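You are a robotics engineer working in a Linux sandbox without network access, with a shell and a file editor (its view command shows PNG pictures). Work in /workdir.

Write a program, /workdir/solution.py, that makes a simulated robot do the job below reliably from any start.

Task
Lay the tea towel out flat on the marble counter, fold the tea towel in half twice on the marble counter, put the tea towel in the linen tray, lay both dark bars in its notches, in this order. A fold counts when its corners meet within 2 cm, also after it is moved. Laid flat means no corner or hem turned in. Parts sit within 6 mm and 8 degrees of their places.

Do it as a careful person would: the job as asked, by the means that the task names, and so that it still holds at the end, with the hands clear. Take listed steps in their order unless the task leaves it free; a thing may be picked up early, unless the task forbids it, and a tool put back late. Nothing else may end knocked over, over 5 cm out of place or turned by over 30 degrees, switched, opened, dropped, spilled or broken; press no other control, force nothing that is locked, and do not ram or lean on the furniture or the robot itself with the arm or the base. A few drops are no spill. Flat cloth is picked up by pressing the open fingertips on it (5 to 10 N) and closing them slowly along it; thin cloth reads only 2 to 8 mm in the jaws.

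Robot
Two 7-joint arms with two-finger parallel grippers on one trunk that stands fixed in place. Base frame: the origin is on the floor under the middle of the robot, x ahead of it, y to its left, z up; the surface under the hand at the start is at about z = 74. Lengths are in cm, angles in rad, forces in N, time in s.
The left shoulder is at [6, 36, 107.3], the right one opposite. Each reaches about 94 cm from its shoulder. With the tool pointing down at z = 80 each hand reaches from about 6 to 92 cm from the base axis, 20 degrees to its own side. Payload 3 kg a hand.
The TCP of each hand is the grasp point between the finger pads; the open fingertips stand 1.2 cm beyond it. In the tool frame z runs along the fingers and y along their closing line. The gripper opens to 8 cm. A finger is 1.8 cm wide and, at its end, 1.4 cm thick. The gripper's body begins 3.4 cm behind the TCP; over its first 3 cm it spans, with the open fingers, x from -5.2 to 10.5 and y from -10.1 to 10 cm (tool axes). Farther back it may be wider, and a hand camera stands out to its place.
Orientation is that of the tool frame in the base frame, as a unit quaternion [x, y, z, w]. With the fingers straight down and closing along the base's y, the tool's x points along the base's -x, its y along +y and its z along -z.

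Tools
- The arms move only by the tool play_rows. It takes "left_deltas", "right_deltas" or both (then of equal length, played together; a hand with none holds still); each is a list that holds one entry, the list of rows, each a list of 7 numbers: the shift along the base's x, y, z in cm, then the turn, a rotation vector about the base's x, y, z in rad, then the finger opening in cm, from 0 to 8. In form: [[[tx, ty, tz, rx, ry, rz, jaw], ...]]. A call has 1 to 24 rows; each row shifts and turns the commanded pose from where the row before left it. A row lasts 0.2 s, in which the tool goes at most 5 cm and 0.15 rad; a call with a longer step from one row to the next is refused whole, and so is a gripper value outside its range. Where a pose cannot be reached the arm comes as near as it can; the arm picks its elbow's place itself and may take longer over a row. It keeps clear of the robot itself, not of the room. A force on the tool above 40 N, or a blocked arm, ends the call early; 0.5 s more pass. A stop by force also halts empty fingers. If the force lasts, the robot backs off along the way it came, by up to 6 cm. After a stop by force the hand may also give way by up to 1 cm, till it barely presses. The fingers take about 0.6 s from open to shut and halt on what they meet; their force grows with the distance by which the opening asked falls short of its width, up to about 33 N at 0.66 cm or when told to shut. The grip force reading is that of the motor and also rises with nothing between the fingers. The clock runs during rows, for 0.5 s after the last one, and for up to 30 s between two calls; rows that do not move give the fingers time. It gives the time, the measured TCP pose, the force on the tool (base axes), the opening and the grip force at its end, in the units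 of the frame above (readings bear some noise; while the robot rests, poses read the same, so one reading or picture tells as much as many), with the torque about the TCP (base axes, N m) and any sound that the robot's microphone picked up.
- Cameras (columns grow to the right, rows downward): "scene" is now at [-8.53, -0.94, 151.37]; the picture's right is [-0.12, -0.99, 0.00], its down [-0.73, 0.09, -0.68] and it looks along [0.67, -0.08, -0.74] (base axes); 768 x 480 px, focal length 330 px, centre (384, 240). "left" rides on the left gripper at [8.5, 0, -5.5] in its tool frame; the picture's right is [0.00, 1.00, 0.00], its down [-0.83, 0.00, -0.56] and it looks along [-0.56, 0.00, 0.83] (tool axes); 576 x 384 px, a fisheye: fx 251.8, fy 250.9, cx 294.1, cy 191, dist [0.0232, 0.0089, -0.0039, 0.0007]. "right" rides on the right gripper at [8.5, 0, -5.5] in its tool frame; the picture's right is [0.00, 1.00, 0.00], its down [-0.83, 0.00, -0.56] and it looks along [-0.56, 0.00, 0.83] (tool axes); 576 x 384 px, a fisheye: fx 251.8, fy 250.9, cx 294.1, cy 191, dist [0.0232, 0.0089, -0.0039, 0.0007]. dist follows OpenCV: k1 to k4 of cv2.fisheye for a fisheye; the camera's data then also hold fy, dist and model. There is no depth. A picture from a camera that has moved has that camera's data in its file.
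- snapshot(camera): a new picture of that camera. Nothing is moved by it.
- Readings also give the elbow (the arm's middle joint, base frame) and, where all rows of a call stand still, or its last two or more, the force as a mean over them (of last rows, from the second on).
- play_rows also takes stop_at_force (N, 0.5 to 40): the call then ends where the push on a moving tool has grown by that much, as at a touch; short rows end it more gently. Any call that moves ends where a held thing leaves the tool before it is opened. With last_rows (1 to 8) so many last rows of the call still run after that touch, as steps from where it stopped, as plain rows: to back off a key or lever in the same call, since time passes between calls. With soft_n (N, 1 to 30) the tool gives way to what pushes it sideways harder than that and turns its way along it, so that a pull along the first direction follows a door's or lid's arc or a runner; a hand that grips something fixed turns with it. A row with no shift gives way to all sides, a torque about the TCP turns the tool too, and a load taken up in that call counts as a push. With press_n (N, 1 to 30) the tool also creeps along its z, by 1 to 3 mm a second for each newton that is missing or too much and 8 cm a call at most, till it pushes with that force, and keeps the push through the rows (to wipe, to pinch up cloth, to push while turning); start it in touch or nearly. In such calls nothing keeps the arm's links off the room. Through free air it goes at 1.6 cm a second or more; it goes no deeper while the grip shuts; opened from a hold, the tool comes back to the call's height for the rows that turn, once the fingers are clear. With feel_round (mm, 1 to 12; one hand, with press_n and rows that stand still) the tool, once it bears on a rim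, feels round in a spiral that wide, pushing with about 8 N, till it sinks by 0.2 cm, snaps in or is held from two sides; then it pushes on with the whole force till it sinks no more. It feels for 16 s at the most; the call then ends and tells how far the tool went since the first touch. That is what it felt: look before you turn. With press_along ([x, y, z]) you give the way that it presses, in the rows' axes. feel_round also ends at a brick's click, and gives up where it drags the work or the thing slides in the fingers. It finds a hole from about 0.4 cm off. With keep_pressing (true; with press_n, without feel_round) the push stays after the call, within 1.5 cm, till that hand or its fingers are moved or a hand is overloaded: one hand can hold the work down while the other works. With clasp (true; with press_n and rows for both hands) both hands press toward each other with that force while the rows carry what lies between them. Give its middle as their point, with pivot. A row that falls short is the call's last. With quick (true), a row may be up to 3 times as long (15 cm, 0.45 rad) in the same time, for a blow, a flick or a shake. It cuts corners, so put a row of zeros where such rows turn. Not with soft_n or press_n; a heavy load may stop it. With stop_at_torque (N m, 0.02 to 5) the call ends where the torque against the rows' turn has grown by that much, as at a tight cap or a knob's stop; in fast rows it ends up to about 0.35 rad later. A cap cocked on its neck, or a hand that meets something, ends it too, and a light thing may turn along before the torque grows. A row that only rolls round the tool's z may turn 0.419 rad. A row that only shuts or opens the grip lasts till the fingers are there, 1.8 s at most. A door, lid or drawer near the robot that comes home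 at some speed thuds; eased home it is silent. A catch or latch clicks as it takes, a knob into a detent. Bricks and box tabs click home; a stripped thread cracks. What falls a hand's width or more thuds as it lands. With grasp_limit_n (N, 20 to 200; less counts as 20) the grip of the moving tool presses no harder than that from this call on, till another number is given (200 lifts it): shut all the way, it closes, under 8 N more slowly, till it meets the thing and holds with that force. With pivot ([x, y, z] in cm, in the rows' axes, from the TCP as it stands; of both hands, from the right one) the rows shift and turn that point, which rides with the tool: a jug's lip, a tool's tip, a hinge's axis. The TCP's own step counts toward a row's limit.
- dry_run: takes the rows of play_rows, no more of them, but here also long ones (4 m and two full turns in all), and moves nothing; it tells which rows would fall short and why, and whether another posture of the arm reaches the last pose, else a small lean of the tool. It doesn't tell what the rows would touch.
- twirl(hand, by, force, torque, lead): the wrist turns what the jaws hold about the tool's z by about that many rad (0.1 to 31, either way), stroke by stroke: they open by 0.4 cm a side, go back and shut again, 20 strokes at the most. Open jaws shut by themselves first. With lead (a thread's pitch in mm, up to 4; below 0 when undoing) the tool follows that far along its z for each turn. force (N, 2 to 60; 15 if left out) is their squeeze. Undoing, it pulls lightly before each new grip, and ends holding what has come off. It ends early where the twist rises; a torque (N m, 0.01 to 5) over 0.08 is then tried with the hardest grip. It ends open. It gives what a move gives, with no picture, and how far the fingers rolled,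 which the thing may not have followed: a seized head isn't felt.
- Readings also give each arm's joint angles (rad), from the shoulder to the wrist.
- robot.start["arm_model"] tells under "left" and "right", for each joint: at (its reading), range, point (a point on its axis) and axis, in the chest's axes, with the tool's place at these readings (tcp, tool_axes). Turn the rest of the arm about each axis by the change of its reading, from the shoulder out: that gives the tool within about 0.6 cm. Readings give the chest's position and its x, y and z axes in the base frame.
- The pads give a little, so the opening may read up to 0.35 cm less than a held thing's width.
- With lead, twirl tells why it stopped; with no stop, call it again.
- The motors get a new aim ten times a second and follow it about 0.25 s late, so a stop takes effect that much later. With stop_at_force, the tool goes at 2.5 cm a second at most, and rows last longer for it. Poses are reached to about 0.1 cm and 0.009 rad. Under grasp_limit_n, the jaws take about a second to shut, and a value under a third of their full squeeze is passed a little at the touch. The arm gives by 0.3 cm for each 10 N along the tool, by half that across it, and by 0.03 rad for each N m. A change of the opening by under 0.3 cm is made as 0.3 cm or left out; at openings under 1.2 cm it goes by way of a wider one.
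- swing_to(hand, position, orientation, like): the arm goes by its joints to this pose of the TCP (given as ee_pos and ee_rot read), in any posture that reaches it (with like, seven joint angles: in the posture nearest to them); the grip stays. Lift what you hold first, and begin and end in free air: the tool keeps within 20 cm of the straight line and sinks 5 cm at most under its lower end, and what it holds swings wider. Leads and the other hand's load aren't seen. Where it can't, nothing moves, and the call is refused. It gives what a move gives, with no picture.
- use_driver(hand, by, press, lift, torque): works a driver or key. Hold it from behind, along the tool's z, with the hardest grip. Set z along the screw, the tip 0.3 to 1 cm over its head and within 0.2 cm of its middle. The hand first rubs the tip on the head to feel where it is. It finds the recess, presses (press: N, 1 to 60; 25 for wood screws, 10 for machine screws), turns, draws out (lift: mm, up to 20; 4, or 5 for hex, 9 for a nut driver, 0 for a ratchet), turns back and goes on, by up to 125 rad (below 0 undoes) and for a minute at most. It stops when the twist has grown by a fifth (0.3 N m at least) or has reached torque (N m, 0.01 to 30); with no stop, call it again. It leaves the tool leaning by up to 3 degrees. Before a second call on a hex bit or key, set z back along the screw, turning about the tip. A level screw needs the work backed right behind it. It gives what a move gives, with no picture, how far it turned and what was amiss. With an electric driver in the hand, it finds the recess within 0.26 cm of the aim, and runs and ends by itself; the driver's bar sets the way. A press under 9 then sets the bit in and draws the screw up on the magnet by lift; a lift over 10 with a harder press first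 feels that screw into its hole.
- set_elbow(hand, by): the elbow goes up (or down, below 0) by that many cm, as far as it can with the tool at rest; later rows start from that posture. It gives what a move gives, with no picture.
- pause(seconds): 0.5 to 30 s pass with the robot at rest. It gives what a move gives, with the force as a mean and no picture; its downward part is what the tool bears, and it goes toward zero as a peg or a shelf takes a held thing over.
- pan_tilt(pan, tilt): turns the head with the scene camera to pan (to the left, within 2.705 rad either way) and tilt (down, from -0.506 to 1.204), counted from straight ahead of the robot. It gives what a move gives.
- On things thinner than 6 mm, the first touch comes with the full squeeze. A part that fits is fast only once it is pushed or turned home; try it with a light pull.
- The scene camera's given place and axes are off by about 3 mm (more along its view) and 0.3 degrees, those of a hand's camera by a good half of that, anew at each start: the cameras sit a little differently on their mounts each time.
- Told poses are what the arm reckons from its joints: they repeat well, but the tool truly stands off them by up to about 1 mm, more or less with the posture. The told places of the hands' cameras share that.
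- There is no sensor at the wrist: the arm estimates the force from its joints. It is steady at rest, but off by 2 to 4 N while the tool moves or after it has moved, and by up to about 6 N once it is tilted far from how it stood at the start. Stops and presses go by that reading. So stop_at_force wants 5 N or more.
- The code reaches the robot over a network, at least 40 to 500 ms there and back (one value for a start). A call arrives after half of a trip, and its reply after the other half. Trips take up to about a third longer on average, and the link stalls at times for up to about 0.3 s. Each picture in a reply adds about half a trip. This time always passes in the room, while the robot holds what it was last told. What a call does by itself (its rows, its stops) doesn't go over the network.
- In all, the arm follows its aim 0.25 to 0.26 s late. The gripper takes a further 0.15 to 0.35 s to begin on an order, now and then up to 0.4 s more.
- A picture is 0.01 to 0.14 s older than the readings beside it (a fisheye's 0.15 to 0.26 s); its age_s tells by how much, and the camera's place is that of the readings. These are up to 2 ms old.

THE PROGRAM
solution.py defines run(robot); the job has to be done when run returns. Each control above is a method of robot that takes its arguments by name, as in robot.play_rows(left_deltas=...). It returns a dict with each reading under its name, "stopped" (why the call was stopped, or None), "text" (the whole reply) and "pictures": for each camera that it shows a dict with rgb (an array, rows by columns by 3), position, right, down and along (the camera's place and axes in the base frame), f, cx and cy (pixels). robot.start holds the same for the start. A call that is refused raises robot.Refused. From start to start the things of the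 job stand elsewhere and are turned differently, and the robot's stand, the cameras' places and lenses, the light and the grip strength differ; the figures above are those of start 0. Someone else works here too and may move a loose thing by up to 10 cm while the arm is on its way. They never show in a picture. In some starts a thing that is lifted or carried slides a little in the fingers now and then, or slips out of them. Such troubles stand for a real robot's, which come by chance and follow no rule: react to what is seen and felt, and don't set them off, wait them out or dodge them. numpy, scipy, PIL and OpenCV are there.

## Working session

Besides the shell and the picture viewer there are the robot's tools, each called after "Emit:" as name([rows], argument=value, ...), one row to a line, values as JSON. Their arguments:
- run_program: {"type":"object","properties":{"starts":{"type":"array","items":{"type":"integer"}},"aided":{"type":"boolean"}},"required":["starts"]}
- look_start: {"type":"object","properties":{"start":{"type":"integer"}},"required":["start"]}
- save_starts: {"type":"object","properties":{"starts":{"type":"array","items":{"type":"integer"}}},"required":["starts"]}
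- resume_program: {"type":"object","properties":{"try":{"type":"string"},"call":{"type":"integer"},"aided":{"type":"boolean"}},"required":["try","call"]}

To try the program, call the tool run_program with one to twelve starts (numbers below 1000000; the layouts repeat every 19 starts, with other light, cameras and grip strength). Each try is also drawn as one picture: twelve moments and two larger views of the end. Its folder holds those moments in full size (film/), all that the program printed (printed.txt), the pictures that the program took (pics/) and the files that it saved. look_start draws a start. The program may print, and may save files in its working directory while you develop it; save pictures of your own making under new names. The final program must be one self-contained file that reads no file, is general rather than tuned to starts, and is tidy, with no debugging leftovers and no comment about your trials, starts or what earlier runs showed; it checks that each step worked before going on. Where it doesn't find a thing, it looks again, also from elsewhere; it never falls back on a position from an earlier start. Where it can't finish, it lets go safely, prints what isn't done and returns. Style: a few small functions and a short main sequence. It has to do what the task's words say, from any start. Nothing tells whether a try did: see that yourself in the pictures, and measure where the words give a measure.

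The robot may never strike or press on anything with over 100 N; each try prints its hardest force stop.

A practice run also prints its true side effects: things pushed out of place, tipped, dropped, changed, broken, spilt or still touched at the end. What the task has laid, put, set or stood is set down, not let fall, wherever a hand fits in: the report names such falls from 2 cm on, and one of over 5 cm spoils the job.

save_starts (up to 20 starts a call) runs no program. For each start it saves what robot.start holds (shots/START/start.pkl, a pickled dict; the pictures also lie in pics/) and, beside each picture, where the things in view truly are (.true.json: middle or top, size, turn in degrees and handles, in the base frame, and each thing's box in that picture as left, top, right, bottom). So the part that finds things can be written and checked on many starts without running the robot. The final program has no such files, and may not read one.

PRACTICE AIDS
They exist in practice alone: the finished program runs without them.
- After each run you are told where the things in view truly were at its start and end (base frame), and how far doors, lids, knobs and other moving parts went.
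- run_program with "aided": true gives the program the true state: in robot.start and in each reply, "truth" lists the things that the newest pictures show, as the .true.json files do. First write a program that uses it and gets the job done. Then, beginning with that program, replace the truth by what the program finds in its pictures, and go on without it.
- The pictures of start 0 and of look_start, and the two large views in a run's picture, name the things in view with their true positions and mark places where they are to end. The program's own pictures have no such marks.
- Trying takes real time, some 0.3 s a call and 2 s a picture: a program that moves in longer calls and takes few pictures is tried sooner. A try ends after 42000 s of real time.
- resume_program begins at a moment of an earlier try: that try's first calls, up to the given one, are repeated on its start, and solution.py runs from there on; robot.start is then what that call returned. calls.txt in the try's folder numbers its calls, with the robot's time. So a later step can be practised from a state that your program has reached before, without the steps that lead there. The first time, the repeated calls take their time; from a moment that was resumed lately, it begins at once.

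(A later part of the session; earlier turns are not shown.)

```bash
cd /workdir; cat src/p5_fold.py src/p6_bars.py
```

```text
# ---------------------------------------------------------------- folding

def fold_once(arms, site, sheet):
    """Lift the towel by the middles of its short hems and lay it down doubled, with the open edge to the robot.

    Its hems come up over the counter's edge, which keeps their corners from turning under.
    """
    edges = {}
    for hand, side in zip(HANDS, (1, -1)):
        at, behind = sheet.at([side * (LONG / 2 - 2.5)] * 2, [0, 4])
        edges[hand] = Edge(at, -side * left_of(unit(behind - at)), np.zeros(2))
    arms.jaw.update(left=4.8, right=4.8)
    arms.move(**{hand: [over(hand, edge, 92)] for hand, edge in edges.items()})
    arms.pinch(4.8, **edges)
    left, right = arms.at("left"), arms.at("right")
    span, edge, x = np.linalg.norm(left - right), site.front, fold_line(site)
    arms.move(step=3, **abreast(site.lane, span, ((left[0] + right[0]) / 2, 94), (edge - 4, 94)))
    arms.rest(1)
    arms.move(step=2.5, **abreast(site.lane, span, (edge - 4, 89.5), (edge + 3, 89.5), (x - 11, 87, -10), (x - 6, 81, -25),
                                  (x - 3.5, 77.9, -25), (x, 77.8, -25)))
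    arms.release(6, *HANDS)


def fold_line(site):
    """The x at which the first fold is laid down."""
    return max(site.front, NEAREST) + 21


def slant(sheet):
    """Whether the far hem lies to the left (1) or to the right (-1) of the near one."""
    near_left, near_right, far_right, far_left = sheet_corners(sheet)
    return 1 if np.linalg.norm(near_right - far_left) > np.linalg.norm(near_left - far_right) else -1


def see_strip(arms, site):
    arms.move(right=[parked(site, "right")])
    cloth = view(arms, site, "left", (fold_line(site) - 7, site.lane), 103, TOP + 0.4)
    return check_size(in_order(outline(cloth), way(0)), LONG + 0.3, SHORT / 2, (1.6, 0.8))


def fold_end(arms, strip, side):
    """Fold the strip's left (1) or right (-1) end on to the other and pat it down, if the pinch catches both layers."""
    across = left_of(unit(strip[1] - strip[0]))
    start, end = [near + 8.5 * unit(far - near) for near, far in (strip[[0, 3]], strip[[1, 2]])][::side]
    along = unit(end - start)
    at = lambda point, onward, z: pose(point + onward * along, z, heading(across))
    arms.pinch(5.3, left=Edge(start, across, along, 3.5))
    depth = (arms.at("left")[:2] - start) @ along
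    arms.move(step=2.5, left=[at(start, depth + 3, 80)])
    if not 0.27 < arms.opening("left") < 0.95:
        arms.move(step=2, left=[at(start, depth, 76.6)])
        arms.release(7, "left")
        return False
    arms.move(step=2.5, left=[at(start, depth + 9, 87), at(start, depth + 20, 91), at(end, -depth - 11, 87),
                              at(end, -depth - 4, 81), at(end, -0.35 - depth, 76.6)])
    arms.release(7, "left")
    corners = at(end - 6.5 * across, -2, TOUCH)
    arms.stroke(6, 0, left=(corners, corners))
    return True


def fold_again(arms, site, side):
    """Fold the strip, from the given side if its layers can be caught there, and tell from which side it was."""
    for side in (side, -side, side):
        if fold_end(arms, see_strip(arms, site), side):
            return side
    raise Trouble("the pinch catches one layer only")


# ---------------------------------------------------------------- into the tray

def see_tray(arms, site, looks=0):
    """The tray's pose and the picture that shows it, from other places after many looks."""
    arms.jaw["right"] = 8
    for x, y in np.roll([(11, -86), (11, -78), (11, -94), (20, -86)], -max(looks - 4, 0), 0):
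        arms.move(right=[pose((site.front + x, site.left + y), 106, 0)])
        pic = arms.look("right")
        for tray in find_boxes(pic, site, TRAY_BOX):
            return tray, pic
    raise Trouble("the tray does not show")


def slide_to_edge(arms, site, side):
    """Slide the folded towel till its four corners stand out over the counter's front edge; give their y."""
    goal, inward = np.array([site.front - OVERHANG, site.lane - 9]), way(52 * side)
    at = (fold_line(site) - 9, site.lane - 13 * side)
    for _ in range(4):
        corner, _, opposite, _ = pack_outline(view(arms, site, "left", at, 99, TOP + 0.9), inward, side, site.front + 1)
        inward = unit(opposite - corner)
        if abs(corner[0] - goal[0]) < 0.5 and abs(heading(inward)) < 8:
            return corner[1]
        turn = heading(inward) / 2
        arms.stroke(8, 8, left=(pose(corner + 12 * inward, TOUCH, turn), pose(goal + 12 * way(0), TOUCH, -turn)))
        at, inward = goal + (14, 0), way(0)
    raise Trouble("the towel does not slide to the edge")


def scoop_pose(site, y, back, down, width, farthest):
    """The pose with the lower fingertip so far back and down from the counter's edge, and the upper one over its top.

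    The hand lies as flat as the trunk lets it when that fingertip is farthest back.
    """
    lean = np.clip(3.5 * (site.front - farthest - 18), 25, 65)
    fingers, upward = way(lean - 90), way(lean)
    tip = np.array([site.front - back, TOP - min(down, max(width * upward[1] - 2.1, 0.3))])
    x, z = tip - 1.2 * fingers + width / 2 * upward
    return pose((x, y), z, 90, lean)


def take_corners(arms, site, y):
    """Scoop the overhanging corners up with the lower finger, grip them by their faces and lift the towel."""
    scoop = np.array([(1.2, 4.4, 8), (1.3, 3.4, 7), (1.6, 2.3, 6), (1.9, 1.3, 5), (1.9, 0.5, 4),
                      (1.2, 0.3, 3.4), (0.6, 0.2, 2.8), (0.6, 0, 2), (0.6, -0.1, 1.4)])
    entry, path = scoop_pose(site, y, 4.5, 4.4, 8, 4.5), [scoop_pose(site, y, *row, 1.9) for row in scoop]
    spot = lambda x, z, lean: pose((site.front + x, y), z, 90, lean)
    arms.jaw["right"] = 8
    arms.move(left=[parked(site, "left")] * 2, right=[spot(8, 94, 0), raised(entry, 82)])
    arms.move(step=2, right=[entry, path[0]])
    arms.play({"right": np.c_[np.diff(path, axis=0)[:, :3], np.zeros((8, 3)), scoop[1:, 2]]})
    arms.grip(0, "right")
    if arms.opening("right") < 0.34:
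        arms.grip(4, "right")
        arms.move(step=2, right=[raised(entry, 82)])
        raise Trouble("the grip missed the corners")
    arms.move(step=2.5, right=[spot(0, 81, path[0][4] - 10), spot(5, 93, 20), spot(14, 104, 0)])


def lay_in_tray(arms, tray, side):
    """Lay the towel down along its diagonal, so that the held corners end in a near corner of the tray."""
    toward = tray.angle - 38 * side
    at = lambda distance, z, lean=0: pose(tray.at + (distance - 14.5) * way(toward), z, toward + 90, lean)
    arms.move(step=3, right=[at(30, 105.5)])
    arms.rest(1)
    arms.move(step=2, right=[at(29, 102), at(26, 99.5), at(17, 93), at(10, 85), at(6.5, 82, 15)])
    arms.feel(10, right=[at(3.8, 79.4, 20)])
    arms.release(4, "right")


def check_stowed(arms, site, side):
    """Make sure that the towel lies neatly folded in the tray."""
    tray, _ = see_tray(arms, site)
    cloth = view(arms, site, "right", tray.at - (2, 0), 100, TOP + 1.7)
    quad = pack_outline(cloth, way(tray.angle - 38 * side), side)
    if np.linalg.norm(quad.mean(0) - tray.at) > 3.5 or fit_pack(cloth, quad).flaw > 0.35:
        raise Trouble("the towel does not lie neatly in the tray")


def stow_towel(arms, site):
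    """Spread the towel, fold it twice and put it in the tray, starting over where a step goes wrong."""
    for _ in arms.attempts(TRIES):
        try:
            sheet = spread(arms, site)
            fold_once(arms, site, sheet)
            side = fold_again(arms, site, slant(sheet))
            y = slide_to_edge(arms, site, side)
            tray, _ = see_tray(arms, site)
            take_corners(arms, site, y)
            lay_in_tray(arms, tray, side)
            return check_stowed(arms, site, side)
        except Trouble as trouble:
            print("Starting over with the towel:", trouble)
            put_down(arms, site)
    raise Trouble("the towel is not folded and in the tray, and no bar is laid")


# ---------------------------------------------------------------- the bars

def over_bar(bar, z):
    return pose(bar.at, z, bar.angle)


def take_bar(arms, bar, bottom):
    """Look at a bar again from close by, grip it by its middle and lift it; give where it lay."""
    arms.jaw["right"] = 3.1
    if bottom == TOP:
        arms.move(right=[pose(bar.at + 4 * way(bar.angle - 90), 88, bar.angle - 90)])
        bar = fit_box(arms.look("right"), bar_box(bottom), bar)
        if not bar:
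            raise Trouble("the bar is no longer where it was")
    spot = over_bar(bar, bottom + GRIP_HEIGHT)
    arms.move(right=[raised(spot, 86), raised(spot, max(79.5, spot[2] + 3))])
    if arms.feel(10, right=[spot]) and arms.at("right")[2] > spot[2] + 0.6:
        raise Trouble("something is in the fingers' way")
    arms.grip(0, "right")
    if abs(arms.opening("right") - BAR[1]) > 0.4:
        raise Trouble("the grip missed the bar")
    arms.move(step=2.5, right=[raised(spot, spot[2] + 6)])
    return bar


def seat_bar(arms, line):
    """Lower the held bar into a pair of notches, feeling for them where it comes down on the rim."""
    seated, clear = NOTCH_FLOOR + GRIP_HEIGHT, RIM + GRIP_HEIGHT + 1.2
    wiggle = [[*way(line.angle + 90) * 0.15 * x, 0, 0, 0, 0.02 * turn, 0]
              for x, turn in ((1, 0), (-2, 0), (1, 0), (0, 1), (0, -1), (0, -1), (0, 1))]
    for miss in (0, 0.35, -0.35, 0.7, -0.7, 0):
        spot = over_bar(line._replace(at=line.at + miss * way(line.angle - 90)), clear)
        height = max(clear, arms.at("right")[2])
        arms.move(step=3, right=[arms.here("right", height), raised(spot, height), spot])
        if not arms.feel(6, right=[raised(spot, seated - 0.8)]):
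            break
        if arms.at("right")[2] > seated + 0.35:
            arms.press(5, right=wiggle)
        if arms.at("right")[2] < seated + 0.35:
            return
    raise Trouble("the bar does not find the notches")


def move_bar(arms, bar, bottom, line):
    """Bring a bar into a pair of notches, or else set it back down."""
    try:
        bar = take_bar(arms, bar, bottom)
        seat_bar(arms, line)
    except Trouble as trouble:
        print("Laying a bar again:", trouble)
        if arms.holds("right"):
            with suppress(Trouble):
                arms.move(step=3, right=[arms.here("right", 82), over_bar(bar, 82)])
                arms.feel(6, right=[over_bar(bar, bottom + GRIP_HEIGHT - 0.5)])
    arms.release(3.1, "right")


def fetch_bar(arms, site, pic, tray, line):
    """Bring a bar that lies in no notch toward the given ones: one that fell into the tray, or the nearest loose one."""
    filled = [notches for notches in notch_lines(tray) if bar_lies_in(pic, notches)]
    for bar in find_boxes(pic, site, bar_box(NOTCH_FLOOR)):
        if outside(bar.at, tray, TRAY) < 0 and all(np.linalg.norm(bar.at - notches.at) > 3 for notches in filled):
            return move_bar(arms, bar, NOTCH_FLOOR - 0.3, line)
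    loose = [bar for bar in find_boxes(pic, site, bar_box(TOP)) if outside(bar.at, tray, TRAY) > 0
             and all(abs((bar.at - notches.at) @ way(tray.angle)) > 5 for notches in filled)]
    if not loose:
        raise Trouble("a bar does not show")
    bar, *others = sorted(loose, key=lambda bar: bar.at[0])
    if outside(bar.at, tray, TRAY) < 3.9 or any(outside(bar.at, other, BAR) < 3 for other in others):
        return arms.stroke(5, 0, right=[pose(bar.at + (0, y), TOUCH + BAR[1], bar.angle) for y in (0, 19)])
    return move_bar(arms, bar, TOP, line)


def sits_well(arms, line):
    """Look at a bar in its notches from close by, and shift it if it is off their middle."""
    arms.move(right=[pose(line.at + 3 * way(line.angle - 90), 90, line.angle - 90)])
    shift = bar_shift(arms.look("right"), line)
    if abs(shift) > 1.3:
        shift *= 0.65  # one end has sunk into the tray, which makes the shift look larger
    if abs(shift) > 0.45:
        move_bar(arms, line._replace(at=line.at + shift * way(line.angle)), NOTCH_FLOOR, line)
    return abs(shift) <= 0.45


def lay_bars(arms, site):
    """Lay a bar in each pair of notches, looking after each one."""
    for done in range(ROUNDS):
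        tray, pic = see_tray(arms, site, done)
        empty = [line for line in notch_lines(tray) if not bar_lies_in(pic, line)]
        try:
            if empty:
                fetch_bar(arms, site, pic, tray, empty[0])
            elif all(sits_well(arms, line) for line in notch_lines(tray)):
                return
        except Trouble as trouble:
            print("Looking at the bars again:", trouble)
    raise Trouble("the bars are not both in their notches")


def run(robot):
    arms = Arms(robot)
    try:
        site = survey(arms)
        stow_towel(arms, site)
        lay_bars(arms, site)
        print("The towel lies folded in the tray, under both bars.")
    except Trouble as trouble:
        print("Not done:", trouble)
        with suppress(Trouble):
            arms.release(4, *HANDS)
```

```bash
cd /workdir; cat src/p4_towel.py
```

```text
# ---------------------------------------------------------------- finding the way about

Site = namedtuple("Site", "front left back lane")


def first_sight(arms):
    for tilt in (0.85, 0.7, 1.0, 0.85):
        counter = find_counter(arms.look("scene"))
        if counter:
            return counter
        arms.robot.pan_tilt(pan=0, tilt=tilt)
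    raise Trouble("the marble counter does not show")


def look_with_both(arms, x, y, z):
    arms.move(left=[pose((x, y + 22), z, 0)], right=[pose((x, y - 22), z, 0)])
    arms.rest(0.5)
    return [arms.look(hand) for hand in HANDS]


def survey(arms):
    """The marble's edges, how far back it is free, and the y of the middle of the towel's place."""
    rough = first_sight(arms)
    fronts = [seen.front for seen in map(find_counter, look_with_both(arms, rough.front + 11, rough.left - 50, 107))
              if seen and abs(seen.front - rough.front - 1.5) < 2.5]
    counter = Counter(max(fronts, default=rough.front + 1.5) + 0.25, rough.left)
    card = find_card(look_with_both(arms, counter.front + 23, counter.left - 46, 116), counter)
    lane = np.clip(counter.left - 34, 8, 21)
    back = min([counter.front + 45] + [x for x, y in card if y > lane - 24])
    return Site(*counter, max(back, counter.front + 30), lane)


def parked(site, hand):
    return pose((site.front + 10, site.lane + {"left": 26, "right": -44}[hand]), 104, 0)


def see_cloth(arms, site, hand, z=TOP + 0.1):
    cloth = Cloth(arms.look(hand), site, z)
    if cloth.mask.sum() < 60 * cloth.res ** 2:
        raise Trouble("the towel does not show")
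    return cloth


def view(arms, site, hand, at, height, z=TOP + 0.1):
    """The towel at the level z, as one hand's camera sees it from over a place."""
    arms.jaw[hand] = 1.5
    arms.move(**{hand: [pose((max(at[0], NEAREST), at[1]), height, 0)]})
    return see_cloth(arms, site, hand, z)


def overview(arms, site):
    """The towel as seen from over its place, or else from over the tray."""
    arms.move(right=[parked(site, "right")])
    with suppress(Trouble):
        cloth = view(arms, site, "left", (site.front + 12, site.lane + 2), 107)
        if cloth.points(cloth.mask)[:, 1].mean() > site.lane - 28:
            return cloth
    arms.move(left=[parked(site, "left")])
    return view(arms, site, "right", (site.front + 12, site.lane - 44), 107)


def abreast(y, span, *points):
    """Paths for both hands, facing each other, through points (x, z) or (x, z, lean)."""
    return {hand: [pose((x, y + side * span / 2), z, -90 * side, -side * sum(lean)) for x, z, *lean in points]
            for hand, side in zip(HANDS, (1, -1))}


def put_down(arms, site):
    """Lower what cloth the hands hold on to the counter, and take them clear."""
    laden = {hand: arms.aloft(hand, 88) for hand in HANDS
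             if arms.holds(hand) and (arms.at(hand)[2] > 82 or arms.at(hand)[0] < site.front)}
    idle = [hand for hand in HANDS if hand not in laden]
    if idle:
        with suppress(Trouble):
            arms.release(4, *idle)
            arms.move(**{hand: [parked(site, hand)] for hand in idle})
    if laden:
        shift = site.lane - np.mean([start[1] for start in laden.values()])
        with suppress(Trouble):
            arms.move(step=3, **{hand: [start] + [pose((site.front + 14, start[1] + shift), z, start[3]) for z in (start[2], 81)]
                                 for hand, start in laden.items()})
        with suppress(Trouble):
            arms.release(4, *laden)


# ---------------------------------------------------------------- spreading the towel

def long_edge(corner):
    """The point of the long hem that is pinched to hold a corner."""
    across = left_of(corner.long)
    return Edge(corner.at + INSET * corner.long, corner.long, across * np.sign(across @ corner.short))


def handed(corner, hand):
    """The corner with that hem taken as its long one which the hand would hold at the front of the flat towel."""
    if (left_of(corner.long) @ corner.short > 0) == (hand == "left"):
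        return corner
    return corner._replace(long=corner.short, short=corner.long)


def can_pinch(site, hand, corner):
    spot = over(hand, long_edge(handed(corner, hand)), TOUCH)
    return (np.linalg.norm(spot[:2] - SHOULDER[hand][:2]) < 80 and abs(spot[3] - MID_YAW[hand]) < 155
            and site.front - 1.5 < spot[0] < site.back - 9)


def draw_in(arms, site, hand, corner):
    """Slide a corner inward if it lies so near the counter's edge that a finger would miss the top."""
    edge = long_edge(corner)
    lack = site.front + 0.3 - (edge.at - 2 * edge.inward)[0]
    if lack < 0:
        return corner
    x, y = corner.at + 5 * unit(corner.long + corner.short)
    at, slide = np.array([max(x, site.front + 2), y]), (lack + 1.5) * way(0)
    arms.stroke(PUSH, 0, **{hand: (pose(at, TOUCH, 0), pose(at + slide, TOUCH, 0))})
    return corner._replace(at=corner.at + slide)


def pinch_corners(arms, site, **corners):
    """Hover over the corners and pinch them if they lie open in a close picture; tell whether they did."""
    corners = {hand: draw_in(arms, site, hand, handed(corner, hand)) for hand, corner in corners.items()}
    arms.jaw.update(dict.fromkeys(corners, 6))
    arms.move(**{hand: [over(hand, long_edge(corner), z) for z in (max(arms.at(hand)[2] - 8, 88), 87)]
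                 for hand, corner in corners.items()})
    edges = {}
    for hand, corner in corners.items():
        again = [handed(c, hand) for c in find_corners(Cloth(arms.look(hand), site), CLEAR)]
        again = [c for c in again if np.linalg.norm(c.at - corner.at) < 3 and c.long @ corner.long > 0.8]
        if not again:
            return False
        edges[hand] = long_edge(again[0])
    arms.pinch(4.8, **edges)
    return True


def pinch_tip(arms, hand, cloth, outward):
    """Pinch the part of the towel that stands out farthest in a direction."""
    along = way(MID_YAW[hand] + (heading(outward) - MID_YAW[hand]) % 180 - 90)
    edge = Edge(tip_of(cloth, outward)[0], along, -outward)
    arms.move(**{hand: [over(hand, edge, max(arms.at(hand)[2] - 8, 92))]})
    arms.pinch(5.4, **{hand: edge})


def pinch_flap(arms, site, cloth):
    """Pinch one of the narrowest tips of the towel's outline with the left hand."""
    tips = [(outward, *tip_of(cloth, outward)) for outward in map(way, range(0, 360, 15))]
    tips = [(area * np.random.uniform(1, 1.5), outward) for outward, (x, y), area in tips
            if site.front + 1 - 2 * outward[0] < x < site.back - 9 and site.lane - 24 < y < site.left - 3]
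    if not tips:
        return fetch_towel(arms, site, cloth)
    pinch_tip(arms, "left", cloth, min(tips, key=lambda tip: tip[0])[1])


def fetch_towel(arms, site, cloth):
    """Pinch a towel that has strayed from its place anywhere, to bring it back."""
    points = cloth.points(~cloth.grown(~cloth.mask, 3) & (cloth.x > site.front + 1))
    if not len(points):
        raise Trouble("the towel is out of reach")
    at = points[np.argmin(np.linalg.norm(points - points.mean(0) - np.random.normal(0, 2, 2), axis=1))]
    hand = "left" if at[1] > site.lane - 20 else "right"
    arms.move(**{other: [pose((max(at[0], NEAREST), at[1]), 100, 0) if other == hand else parked(site, other)] for other in HANDS})
    arms.pinch(6, **{hand: Edge(at, way(0), np.zeros(2))})
    arms.rise(hand, z=122)
    raise Trouble("the towel has to come back to its place")


def trail(arms, site, path):
    """Hang the towel from the left hand and draw it along the counter, so that its lowest corner trails behind.

    The path holds points (y, z), with y counted from where it ends. The towel hangs free at the second one.
    """
    x, end = site.front + 13, min(site.left - 4, site.lane + 28)
    spots = [pose((x, end + y), z, -90) for y, z in path]
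    arms.move(left=[pose((x, arms.at("left")[1]), 104, arms.here("left")[3]), *spots[:2]], right=[parked(site, "right")] * 3)
    arms.rest(1)
    arms.move(step=3, left=spots[2:])


def pinch_tail(arms, site):
    """Trail the towel, lower down if it hangs short, and pinch its end with the right hand."""
    for path in (((-39, 138), (-54, 136), (-50, 132), (-21, 122), (0, 101)),
                 ((-25, 118), (-40, 114), (-37, 107), (-18, 94), (0, 80))):
        trail(arms, site, path)
        head = arms.at("left")[1]
        cloth = view(arms, site, "right", (site.front + 11, head - 42), 102)
        if head - tip_of(cloth, way(-90))[0][1] > 22:
            return pinch_tip(arms, "right", cloth, way(-90))
    raise Trouble("the towel does not trail")


def lay_diagonal(arms, site):
    """Stretch the towel, held by opposite corners, and lay it as a triangle whose free corners point at the robot."""
    y, span = min(site.lane + 29, site.left - 5) - 25, np.clip(np.linalg.norm(arms.at("left") - arms.at("right")), 27.5, 46)
    near, far = max(site.front - 3, NEAREST - 2), min(site.front + 30, site.back - 7)
    arms.rise("right", z=82)
    arms.move(**abreast(y, span, (site.front + 10, 108), (near, 106)))
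    arms.feel(8, **abreast(y, 51, (near, 106)))
    span = arms.at("left")[1] - arms.at("right")[1] - 2
    arms.move(step=2.5, **abreast(y, span, (near, 100), (near + 7, 96), (far, 84)))
    arms.release(4, "right")


def pinch_mate(arms, site):
    """Pinch the triangle's free corner that shares a long hem with the one in the left hand, if it lies on top."""
    held = arms.at("left")[:2]
    cloth = view(arms, site, "right", (site.front + 9, held[1] - 36), 101)
    for corner in (handed(c, "right") for c in find_corners(cloth, CLEAR)):
        hem = held - corner.at
        if (SHORT + 0.5 < np.linalg.norm(hem) < LONG + 1 and hem[0] > 7 and unit(hem) @ corner.long > 0.8
                and can_pinch(site, "right", corner) and lies_on_top(cloth, corner)):
            return pinch_corners(arms, site, right=corner)
    return False


def lay_flat(arms, site):
    """Hang the towel by its long hem and lay it down toward the robot."""
    arms.rise(*HANDS, z=84)
    arms.move(**abreast(site.lane, 35, (site.front + 14, 115)))
    arms.feel(10, **abreast(site.lane, SPAN, (site.front + 14, 115)))
    span = arms.at("left")[1] - arms.at("right")[1]
    if span < 38:
        raise Trouble("the hands hold no long hem")
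    x = np.clip(site.back + 2.5, site.front + 37.5, site.front + 42)
    arms.move(step=3, **abreast(site.lane, span, (x, 113, 10), (x, 110.5, 10)))
    arms.rest(1.5)
    arms.move(step=3.5, **abreast(site.lane, span, (x - 8, 105.5, 10), (x - 33.5, 79.8),
                                  (min(x - 33.5, front_line(site) + 4), 79.8)))
    arms.release(5, *HANDS)


def front_line(site):
    """The x at which the spread towel's near hem belongs: behind the counter's edge if there is room for that."""
    return np.clip(site.back - SHORT - 0.5, site.front - 2.5, site.front + 1.5)


def slide_sheet(arms, site, points, x):
    """Press on the spread towel at two points and slide them till they lie abreast at x."""
    goals = np.c_[[x, x], site.lane + np.array([0.5, -0.5]) * np.linalg.norm(points[0] - points[1])]
    arms.stroke(PUSH, 8, **{hand: (pose(at, TOUCH, 0), pose(goal, TOUCH, 0)) for hand, at, goal in zip(HANDS, points, goals)})


def smooth(arms, site, sheet):
    """Slide the towel till its near hem hangs over the counter's edge and falls open, and draw it back."""
    slide_sheet(arms, site, sheet.at([14, -14], [-8.5] * 2), site.front + 2)
    depth = min(30, site.back - 5 - front_line(site))
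    slide_sheet(arms, site, np.array([(site.front - 7 + depth, site.lane + y) for y in (14, -14)]), front_line(site) + depth)


def square_up(arms, site, sheet):
    """Slide the spread towel on to its place."""
    depth = 9 if sheet_corners(sheet)[:2, 0].mean() > front_line(site) + 2 else min(28, site.back - 6 - front_line(site))
    slide_sheet(arms, site, sheet.at([14, -14], [depth - SHORT / 2] * 2), front_line(site) + depth + 0.5)


def spread_by_hem(arms, site, cloth, sheet):
    """Lay a nearly flat towel down anew by its two near corners, if they lie open."""
    corners = find_corners(cloth, CLEAR + 0.03)
    hem = {hand: c for hand, at in zip(HANDS, sheet_corners(sheet)) for c in corners
           if np.linalg.norm(c.at - at) < 2 and can_pinch(site, hand, c)}
    if len(hem) < 2 or not pinch_corners(arms, site, **hem):
        return False
    lay_flat(arms, site)
    return True


def spread_by_corner(arms, site, cloth):
    """From one corner, get the one opposite, then the other end of its long hem, and lay the towel down.

    Where a corner does not show, the towel is left stretched out, which brings others to light.
    """
    corners = [c for c in find_corners(cloth, CLEAR + 0.02) if can_pinch(site, "left", c) and c.at[1] > site.lane - 20]
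    corners.sort(key=lambda c: c.misfit + 0.02 * (handed(c, "left") is not c) + 0.002 * (c.at[0] - c.at[1]))
    arms.move(right=[arms.aloft("right", 95), parked(site, "right")])
    by_corner = any(pinch_corners(arms, site, left=corner) for corner in corners[:3])
    if not by_corner:
        pinch_flap(arms, site, overview(arms, site))
    pinch_tail(arms, site)
    lay_diagonal(arms, site)
    if by_corner and pinch_mate(arms, site):
        lay_flat(arms, site)
    else:
        arms.release(4, "left")


def in_place(site, sheet):
    near = sheet_corners(sheet)[:2]
    behind = near[:, 0] - front_line(site)
    return -1.8 < behind.min() and behind.max() < 7 and np.ptp(behind) < 5 and abs(near[:, 1].mean() - site.lane) < 6


def spread(arms, site):
    """Lay the towel out flat, and give how it lies."""
    remedies = 0
    for done in arms.attempts(ROUNDS):
        cloth, sheet = overview(arms, site), None
        with suppress(Trouble):
            sheet = fit_sheet(cloth, site)
        try:
            if not sheet or sheet.misfit > 0.11 or remedies > 3:
                remedies = 0
                spread_by_corner(arms, site, cloth)
            elif unevenness(sheet) > 1 + min(0.08 * done, 0.5):
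                remedies += 1
                if remedies % 2 or not spread_by_hem(arms, site, cloth, sheet):
                    smooth(arms, site, sheet)
            elif not in_place(site, sheet):
                square_up(arms, site, sheet)
            else:
                return sheet
        except Trouble as trouble:
            print("Spreading the towel again:", trouble)
            put_down(arms, site)
    raise Trouble("the towel is not laid flat")
```

```bash
cd /workdir; cat src/p1_see.py src/p2_things.py
```

```text
# ---------------------------------------------------------------- seeing

def project(pic, points):
    """Pixel columns and rows of base-frame points."""
    d = points - np.asarray(pic["position"])
    x, y, z = d @ pic["right"], d @ pic["down"], d @ pic["along"]
    r = np.maximum(np.hypot(x, y), 1e-9)
    t = np.arctan2(r, z)
    if "dist" in pic:
        t = t * (1 + sum(k * t ** (2 * i + 2) for i, k in enumerate(pic["dist"])))
    else:
        t = np.tan(np.minimum(t, 1.5))
    return pic["cx"] + pic["f"] * t * x / r, pic["cy"] + pic.get("fy", pic["f"]) * t * y / r


def marble_white(rgb):
    """The log colour of the marble: the brightest large part of a picture."""
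    rgb = cv2.blur(rgb.astype("f"), (5, 5))[:260].reshape(-1, 3)
    rgb = rgb[rgb.max(1) < 250]
    least = rgb.min(1)
    return np.log(np.median(rgb[least > np.percentile(least, 88)], 0) + 2)


def balanced(pic, white):
    """The picture with its log colours against the marble's."""
    return {**pic, "log": (np.log(cv2.GaussianBlur(pic["rgb"].astype("f"), (0, 0), 0.6) + 2) - white).astype("f")}


def colours(pic, points):
    """Brightness, redness and yellowness at a grid of points, and which of them are in view."""
    u, v = project(pic, points)
    r, g, b = np.moveaxis(cv2.remap(pic["log"], u.astype("f"), v.astype("f"), cv2.INTER_LINEAR), -1, 0)
    rows, cols = pic["log"].shape[:2]
    seen = (u > 1) & (u < cols - 2) & (v > 1) & (v < rows - 2)
    if "dist" in pic:
        seen &= (np.hypot(u - pic["cx"], v - pic["cy"]) < 280) & (v < 325)
    return g, r - g, g - b, seen


class Plan:
    """A picture laid out on a level plane, with rows along x and columns along y."""

    def __init__(self, pic, low, high, z=TOP + 0.1, res=5):
        self.low, self.res = np.array(low, float), res
        self.x, self.y = np.meshgrid(*[np.arange(a, b, 1 / res) for a, b in zip(low, high)], indexing="ij")
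        points = np.stack([self.x, self.y, np.full_like(self.x, z)], -1)
        self.light, self.red, self.yellow, self.seen = colours(pic, points)

    def at(self, image, points):
        return ndimage.map_coordinates(image, ((points - self.low) * self.res).T, order=1, mode="nearest")

    def points(self, mask):
        return np.stack([self.x[mask], self.y[mask]], -1)

    def grown(self, mask, width):
        n = int(width * self.res) | 1
        return cv2.dilate(mask.astype("u1"), cv2.getStructuringElement(cv2.MORPH_ELLIPSE, (n, n))) > 0

    def opened(self, mask, width):
        return self.grown(~self.grown(~mask, width), width)

    def closed(self, mask, width):
        return ~self.opened(~mask, width)


def largest(mask):
    labels, count = ndimage.label(mask)
    return labels == 1 + np.argmax(np.bincount(labels.ravel(), minlength=2)[1:]) if count else mask


class Cloth(Plan):
    """A plan of the towel: tone runs from 0 (no cloth) to 1 (red check), mask is its outline."""

    def __init__(self, pic, counter, z=TOP + 0.1):
        super().__init__(pic, (counter.front - 10, counter.left - 110), (counter.front + 50, counter.left + 6), z)
        beside = (self.x < counter.front + 0.3) | (self.y > counter.left - 0.3)
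        checks = self.opened((self.red > 0.55) & (self.yellow < 0.25) & self.seen & ~beside, 0.5)
        near = self.grown(largest(self.grown(checks, 5)), 4.5)
        tint = self.red + 0.8 * self.yellow
        marble = (self.seen & ~near & ~beside & (np.abs(tint) < 0.15) & (self.light > -1.2)).astype("f")
        spread = lambda image: cv2.GaussianBlur(image, (0, 0), 4 * self.res)
        tint = tint - spread(tint * marble) / (spread(marble) + 1e-4)
        self.tone = (np.log1p(np.clip(tint, 0, 1) / 0.1) / np.log1p(10)).astype("f")
        dull = self.light + self.red < np.where(beside, -0.5, -1.0)
        other = ((self.yellow > np.where(beside, 0.14, 0.2)) | dull) & (self.red < 0.7)
        self.tone[~self.seen | ~near | self.opened(other, 0.3)] = 0
        body = self.opened((self.tone > 0.36) & (self.red > self.yellow) & ~beside, 0.5)
        self.mask = ndimage.binary_fill_holes(largest(self.opened(self.closed(body, 2.4), 1.0)))


def check_pattern(p, q, reds, firsts=(1.32, 1.615)):
    """The tone at p along the long hem and q along the short hem from a corner.

    reds tells for both hems whether the first stripe across them is a red one.
    """
    a, b = [0.5 + (0.5 - red) * np.tanh(2.7 * np.sin(np.pi * (np.maximum(s, 0.5) - first) / STRIPE))
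            for s, red, first in zip((p, q), reds, firsts)]
    inside = (1 + np.tanh(p / 0.2)) * (1 + np.tanh(q / 0.2)) / 4
    return inside * np.minimum(0.22 + 0.3 * (a + b) + 0.4 * a * b, 1)


def corner_weight(p, q):
    """How much each spot round a corner counts: most of all the bare marble next to it."""
    edge = np.minimum(p, q)
    weight = (edge > -2) * (np.maximum(p, q) < 5.2) * np.exp(-(p * p + q * q) / 25) * np.where(edge < -0.3, 2, 1)
    return weight / weight.sum()


Corner = namedtuple("Corner", "at long short misfit")


def fit_corner(cloth, at, long, short, reds):
    """Refine a corner's place and the directions of its hems against the check pattern."""
    p, q = np.mgrid[-1.9:5.2:0.25, -1.9:5.2:0.25].reshape(2, -1)
    model, weight = check_pattern(p, q, reds), corner_weight(p, q)
    spots = lambda s: s[:2] + np.outer(p, s[2:4]) + np.outer(q, s[4:])

    def residual(s):
        error = cloth.at(cloth.tone, spots(s)) - model
        stretch = [np.hypot(*s[2:4]) - 1, np.hypot(*s[4:]) - 1, 0.15 * s[2:4] @ s[4:]]
        return np.r_[np.sqrt(weight) * (error - np.clip(weight @ error, -0.1, 0.1)), 0.3 * np.array(stretch)]

    s = least_squares(residual, np.r_[at, long, short], x_scale=[1, 1, .2, .2, .2, .2], max_nfev=25).x
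    unseen = weight @ (1 - cloth.at(cloth.seen.astype("f"), spots(s)))
    return Corner(s[:2], unit(s[2:4]), unit(s[4:]), np.linalg.norm(residual(s)) + 0.3 * unseen)


def find_corners(cloth, limit):
    """The towel's corners that lie open on the marble, the clearest first."""
    offsets = np.moveaxis(np.mgrid[-7:7.01:2 / cloth.res, -7:7.01:2 / cloth.res], 0, -1)
    small = cv2.GaussianBlur(cloth.tone, (0, 0), 1)[::2, ::2]
    blur = lambda image, kernel: cv2.filter2D(image, -1, kernel.astype("f"), borderType=cv2.BORDER_CONSTANT)
    hems = [np.array([way(a), way(a + span)]) for a in range(0, 360, 10) for span in (78, 98)]
    fits = []
    for reds in product((0, 1), repeat=2):
        errors = []
        for hem in hems:
            p, q = np.moveaxis(offsets @ np.linalg.inv(hem), -1, 0)
            model, weight = check_pattern(p, q, reds, (1.47, 1.47)), corner_weight(p, q)
            errors.append(blur(small ** 2, weight) - 2 * blur(small, weight * model) + (weight * model ** 2).sum())
        error, best = np.min(errors, 0), np.argmin(errors, 0)
        dips = np.argwhere((error == ndimage.minimum_filter(error, 5)) & (error < 0.035))
        for dip in sorted(dips, key=lambda d: error[tuple(d)])[:4]:
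            at, (u, v) = cloth.low + dip * 2 / cloth.res, hems[best[tuple(dip)]]
            fits += [fit_corner(cloth, at, u, v, reds), fit_corner(cloth, at, v, u, reds[::-1])]
    corners = []
    for fit in sorted(fits, key=lambda c: c.misfit):
        if fit.misfit < limit and all(np.linalg.norm(fit.at - c.at) > 4 for c in corners):
            corners.append(fit)
    return corners


def lies_on_top(cloth, corner):
    """Whether the checks run on unbroken along a corner's long hem, as they do where no other layer covers it."""
    def follow(reds):
        shape, misfits = np.r_[corner.at, corner.long, corner.short, np.zeros(4)], []
        for reach in range(6, 19, 3):
            p, q = np.mgrid[0.3:reach:0.3, 0.3:5:0.3].reshape(2, -1)
            model, basis = check_pattern(p, q, reds), np.c_[p ** 0, p, q, p * p / 100, p * q / 100]

            def residual(s):
                error = cloth.at(cloth.tone, basis @ s.reshape(5, 2)) - model
                stretch = np.array([np.hypot(*s[2:4]), np.hypot(*s[4:6])]) - 1
                return np.r_[(error - error.mean()) / np.sqrt(p.size), 0.3 * stretch, 0.02 * s[6:]]

            shape = least_squares(residual, shape, x_scale=[1, 1, .1, .1, .2, .2, 1, 1, 1, 1], max_nfev=15).x
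            misfits.append(np.linalg.norm(residual(shape)))
        return misfits

    return min(map(follow, product((0, 1), repeat=2)))[-1] < 0.115


def tip_of(cloth, outward):
    """The point of the towel that stands out farthest in a direction, and the area of its last 5 cm."""
    points = cloth.points(cloth.opened(cloth.mask, 2))
    depth = (points @ outward).max() - points @ outward
    band = points[np.abs(depth - 2) < 1]
    aside = np.abs((band - points[depth.argmin()]) @ left_of(outward))
    return band[aside < aside.min() + 6].mean(0) + 2 * outward, (depth < 5).sum() / cloth.res ** 2


def outline(cloth, beyond=0.0):
    """The corners of the folded towel, from straight lines along its four sides where they lie past x = beyond."""
    body = cloth.closed(cloth.mask, 6)
    rim = cloth.points(body & cloth.grown(~body, 0.6))
    box, lines = cv2.boxPoints(cv2.minAreaRect(rim.astype("f"))), []
    for a, b in zip(box, np.roll(box, -1, 0)):
        along, across = ((rim - (a + b) / 2) @ v for v in (unit(b - a), left_of(unit(b - a))))
        side = rim[(np.abs(along) < np.linalg.norm(b - a) / 2 - 2) & (np.abs(across) < 3.5) & (rim[:, 0] > beyond)]
        if len(side) < 20:
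            raise Trouble("the towel is out of shape")
        u, v, x, y = cv2.fitLine(side.astype("f"), cv2.DIST_L1, 0, 0.01, 0.001).ravel()
        lines.append([-v, u, v * x - u * y])
    meets = np.cross(lines, np.roll(lines, 1, 0)).astype(float)
    return meets[:, :2] / meets[:, 2:]


def in_order(quad, ahead):
    """A quadrangle's near left, near right, far right and far left corner, as seen looking along ahead."""
    ways = np.array([way(heading(ahead) + turn) for turn in (135, -135, -45, 45)])
    return quad[np.argmax(ways @ np.array([unit(corner - quad.mean(0)) for corner in quad]).T, 1)]


def sides(quad):
    return np.linalg.norm(quad - np.roll(quad, -1, 0), axis=1)


def check_size(quad, length, width, slack):
    if (np.abs(sides(quad) - [length, width] * 2).reshape(2, 2) > slack).any():
        raise Trouble("the towel is out of shape")
    return quad


Sheet = namedtuple("Sheet", "at misfit flaw")


def whole_pattern(p, q, reds):
    """The tone at p along the towel's length and q along its width from its middle."""
    a, b = [0.5 + (0.5 - red) * np.tanh(2.7 * np.sin(np.pi * s / STRIPE)) for s, red in zip((p, q), reds)]
    inside = (1 + np.tanh((LONG / 2 - np.abs(p)) / 0.2)) * (1 + np.tanh((SHORT / 2 - np.abs(q)) / 0.2)) / 4
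    return inside * np.minimum(0.22 + 0.3 * (a + b) + 0.4 * a * b, 1)


def fit_checks(cloth, guess, p, q, front=0.0, back=np.inf):
    """Bend a grid of the towel's check pattern on to the cloth that lies between two values of x.

    The guess holds the place of the towel's middle and the ways of p and q.
    The result gives the places of the pattern's points, and the mean and the worst misfit.
    """
    terms = lambda p, q: np.polynomial.legendre.legvander2d(np.divide(p, LONG / 2), np.divide(q, SHORT / 2), (6, 5))
    basis, orders = terms(p, q).reshape(p.size, -1), np.add.outer(range(7), range(6)).ravel()

    def refine(shape, model, order, blur):
        tone = cv2.GaussianBlur(cloth.tone, (0, 0), blur * cloth.res)
        slopes, stiffness = np.gradient(tone, 1 / cloth.res), np.tile(np.where(orders > order, 1e6, 1 + orders ** 2 / 4), 2)
        for _ in range(12):
            spots = basis @ shape
            on_top = spots[:, 0] > front
            error = (ndimage.gaussian_filter(model, blur / 0.4).ravel() - cloth.at(tone, spots)) * on_top
            slope = np.hstack([basis * (cloth.at(s, spots) * on_top)[:, None] for s in slopes])
            shape = shape + np.linalg.solve(slope.T @ slope + np.diag(stiffness), slope.T @ error).reshape(2, -1).T
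        return error.std(), shape, model, (error * (spots[:, 0] < back)).reshape(p.shape)

    start = np.linalg.lstsq(basis, np.c_[np.ones(p.size), p.ravel(), q.ravel()] @ guess, rcond=None)[0]
    fit = min((refine(start, whole_pattern(p, q, reds), 2, 0.5) for reds in product((0, 1), repeat=2)), key=lambda f: f[0])
    for order, blur in ((4, 0.5), (11, 0.2)):
        fit = refine(fit[1], fit[2], order, blur)
    misfit, shape, _, error = fit
    return Sheet(lambda p, q: (terms(p, q) @ shape).squeeze(), misfit, np.sqrt(ndimage.gaussian_filter(error ** 2, 1.5).max()))


def fit_sheet(cloth, site):
    """The pattern of the spread towel, with p to the left and q to the back; a far hem with no room may be uneven."""
    near_left, near_right, far_right, far_left = check_size(in_order(outline(cloth), way(0)), LONG, SHORT, 7)
    back, room = unit(far_left + far_right - near_left - near_right), site.back - site.front - SHORT + 1.5
    guess = [(far_left + far_right - SHORT * back) / 2, (far_left - far_right) / LONG, back]
    return fit_checks(cloth, guess, *np.mgrid[-23.2:23.3:0.4, -18.2:18.3:0.4], site.front + 0.6, site.back + 2 * room)


def pack_outline(cloth, inward, side, beyond=0.0):
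    """The corners of the twice folded towel, from its open corner on along its long side.

    inward is the rough way from the open corner to the one opposite, side the end that was folded over.
    """
    quad = in_order(outline(cloth, beyond), way(heading(inward) - 52 * side))
    return check_size(quad[[1, 0, 3, 2]] if side > 0 else quad, LONG / 2, SHORT / 2, 2.5)


def fit_pack(cloth, quad):
    """The pattern of the folded towel's top layer, with p and q toward its open corner."""
    ways = np.array([unit(quad[0] + quad[3] - quad[1] - quad[2]), unit(quad[0] + quad[1] - quad[2] - quad[3])])
    return fit_checks(cloth, [quad.mean(0) - (LONG / 4, SHORT / 4) @ ways, *ways], *np.mgrid[2:21.7:0.4, 2:16.5:0.4])


def sheet_corners(sheet, inset=0.0):
    """The near left, near right, far right and far left corner, or the points so far inside of both hems."""
    return sheet.at(np.array([1, -1, -1, 1]) * (LONG / 2 - inset), np.array([-1, -1, 1, 1]) * (SHORT / 2 - inset))


def unevenness(sheet):
    """The worst sign of a crease, a turned-in corner or a turned-in hem: below 1 on a towel that lies flat."""
    quad = sheet_corners(sheet)
    tips = 6 * np.sqrt(2) - np.linalg.norm(quad - sheet_corners(sheet, 6), axis=1)
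    return max(sheet.flaw / 0.26, tips.max() / 0.85, np.max([LONG, SHORT] * 2 - sides(quad)) / 1.0)
Counter = namedtuple("Counter", "front left")
Pose = namedtuple("Pose", "at angle")


def commonest(values, within=0.7):
    """The value round which most of the values gather."""
    values = np.asarray(values)
    close = np.abs(values[:, None] - values) < within
    return float(np.median(values[close[close.sum(1).argmax()]]))


def find_counter(pic):
    """The front and left edges of the marble."""
    plan = Plan(pic, (20, -80), (100, 80), TOP, res=4)
    pale = (np.abs(plan.red) < 0.13) & (np.abs(plan.yellow) < 0.1) & (plan.light > -0.85) & plan.seen
    marble = largest(plan.opened(plan.closed(pale, 0.8), 4))
    if marble.sum() < 1200 * plan.res ** 2:
        return None
    front = commonest(plan.x[marble.argmax(0), 0][marble.any(0)])
    rows = marble.any(1) & (plan.x[:, 0] < front + 30)
    return Counter(front, commonest(plan.y[0, -1 - marble[:, ::-1].argmax(1)][rows]))


def find_card(pics, counter):
    """Points along the foot of the printed card at the back, from the plane in which two views of its print agree."""
    across, up = np.meshgrid(np.arange(-40, 40, 0.7), np.arange(0, 18, 0.7))

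    def card(s):
        foot = np.array([s[0], counter.left - 45]) + across[..., None] * way(90 + s[1])
        return np.dstack([foot + (up * np.sin(np.radians(s[2])))[..., None] * way(s[1]),
                          TOP + up * np.cos(np.radians(s[2]))])

    def prints(s):
        views = [colours({**pic, "log": pic["log"][:250]}, card(s)) for pic in pics]
        return [np.clip(-red - yellow - 0.2, 0, 0.4) * views[0][3] * views[1][3] for _, red, yellow, _ in views]

    def discord(s):
        a, b = prints(s)
        return -(a * b).sum() / np.sqrt((a * a).sum() * (b * b).sum() + 1)

    guess = min(product(counter.front + np.arange(28, 56, 1.5), range(-24, 25, 6), (10, 25)), key=discord)
    best = minimize(discord, guess, method="Nelder-Mead", options={"initial_simplex": guess + np.eye(4, 3) * (1, 4, 6)})
    if best.fun > -0.6:
        return []
    printed = across[np.minimum(*prints(best.x)) > 0.1]
    return card(best.x)[0, (across[0] > printed.min() - 5) & (across[0] < printed.max() + 5), :2]


def ramp(value, zero, one):
    return np.clip((value - zero) / (one - zero), 0, 1)


def like_tray(light, red, yellow):
    return ramp(yellow, 0.03, 0.25) * ramp(red, -0.1, 0.05)


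def like_bar(light, red, yellow):
    return ramp(red, 0.04, 0.16) * ramp(red, 0.6, 0.45) * ramp(red - yellow, -0.02, 0.04) * ramp(light + red, -0.15, -0.3)


def outside(points, oblong, size):
    """How far points lie outside an oblong of the given pose and size."""
    return np.maximum(*[np.abs((points - oblong.at) @ way(oblong.angle + 90 * k)) - size[k] / 2 for k in (0, 1)])


Box = namedtuple("Box", "size bottom end_top side_top likeness")
TRAY_BOX = Box(TRAY, TOP, END_WALL, RIM, like_tray)


def bar_box(bottom):
    return Box(BAR, bottom, bottom + BAR[1], bottom + BAR[1], like_bar)


def fit_box(pic, box, rough):
    """The exact pose of an oblong thing, from its outline against the background, or None."""
    along, out = np.meshgrid(np.linspace(-0.4, 0.4, 31), np.arange(-0.55, 0.6, 0.1))
    camera = [(pic["position"][:2] - rough.at) @ way(rough.angle + turn) for turn in (0, 90)]
    strips = []
    for axis, sign in product((0, 1), (-1, 1)):
        z = box.bottom if sign * camera[axis] > box.size[axis] / 2 else (box.end_top, box.side_top)[axis]
        level = [sign * (box.size[axis] / 2 + out), along * box.size[1 - axis]]
        strips.append(np.dstack([level[axis], level[1 - axis], np.full_like(out, z)]))
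    spots, inside = np.vstack(strips), np.vstack([0.5 - 0.5 * np.tanh(out / 0.15)] * 4)

    def misfit(s):
        points = spots @ Rotation.from_euler("z", s[2], degrees=True).as_matrix().T + [s[0], s[1], 0]
        return np.abs(box.likeness(*colours(pic, points)[:3]) - inside).mean()

    steps = np.arange(-1.6, 1.7, 0.4)
    guess = min((np.r_[rough.at, rough.angle] + d for d in product(steps, steps, (-2, 0, 2))), key=misfit)
    best = minimize(misfit, guess, method="Nelder-Mead", options={"initial_simplex": guess + np.eye(4, 3) * (.3, .3, 1)})
    return Pose(best.x[:2], best.x[2]) if best.fun < 0.3 else None


def find_boxes(pic, counter, box):
    """The poses of all oblong things of one kind on the right of the counter, the clearest first."""
    plan = Plan(pic, (counter.front - 4, counter.left - 125), (counter.front + 60, counter.left - 35),
                (box.bottom + box.side_top) / 2, res=3)
    alike = (box.likeness(plan.light, plan.red, plan.yellow) * plan.seen * (plan.x > counter.front + 0.2)).astype("f")
    offsets = np.moveaxis(np.mgrid[-20:20.01:1 / plan.res, -20:20.01:1 / plan.res], 0, -1)
    angles, scores = np.arange(-45, 135, 3), []
    for out in (outside(offsets, Pose(0, angle), box.size) for angle in angles):
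        core, flank = np.abs(out + 0.8) < 0.7, np.abs(out - 1) < 0.4
        scores.append(cv2.filter2D(alike, -1, (core / core.sum() - 0.6 * flank / flank.sum()).astype("f")))
    score, poses = np.max(scores, 0), []
    while score.max() > 0.5:
        i, j = np.unravel_index(score.argmax(), score.shape)
        rough = Pose(np.array([plan.x[i, j], plan.y[i, j]]), angles[np.argmax([s[i, j] for s in scores])])
        score[outside(np.dstack([plan.x, plan.y]), rough, np.add(box.size, (8, 0))) < 1] = 0
        poses.append(fit_box(pic, box, rough))
    return [found for found in poses if found]


def notch_lines(tray):
    """The poses that bars have in the far and in the near pair of notches."""
    return [Pose(tray.at + end * NOTCH * way(tray.angle), tray.angle + 90) for end in (1, -1)]


def profile(pic, line, along, z, aside=0.0):
    """Brightness, redness and yellowness along a level line."""
    across = np.multiply.outer(aside + np.linspace(-0.35, 0.35, 5), way(line.angle + 90))
    level = line.at + np.multiply.outer(along, way(line.angle)) + across[:, None]
    return np.mean(colours(pic, np.dstack([level, np.full(level.shape[:2], z)]))[:3], 1)


def bar_lies_in(pic, line):
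    light, red, _ = profile(pic, line, np.arange(-7, 7, 0.1), NOTCH_FLOOR + BAR[1])
    return np.mean((red > 0.15) & (red < 0.5) & (light + red < -0.2)) > 0.85


def bar_shift(pic, line):
    """How far the middle of a bar in its notches lies from the middle between the tray's walls."""
    along = np.arange(-17, 17, 0.05)

    def middle(inside, length):
        steps = np.gradient(ndimage.gaussian_filter1d(inside, 3))
        score = np.where(np.abs(along - along[:, None] - length) < 0.8, steps[:, None] - steps, 0)
        return along[list(np.unravel_index(score.argmax(), score.shape))].mean()

    seen = profile(pic, line, along, NOTCH_FLOOR + BAR[1])
    light, red, _ = seen - np.median(seen[:, np.abs(along) < 7], 1, keepdims=True)
    walls = sum(profile(pic, line, along, RIM, aside)[1:].sum(0) for aside in (-2.5, 2.5))
    return middle(-np.minimum(np.hypot(light, 2 * red), 0.8), BAR[0]) - middle(np.minimum(walls, 1.2), TRAY[1])
```

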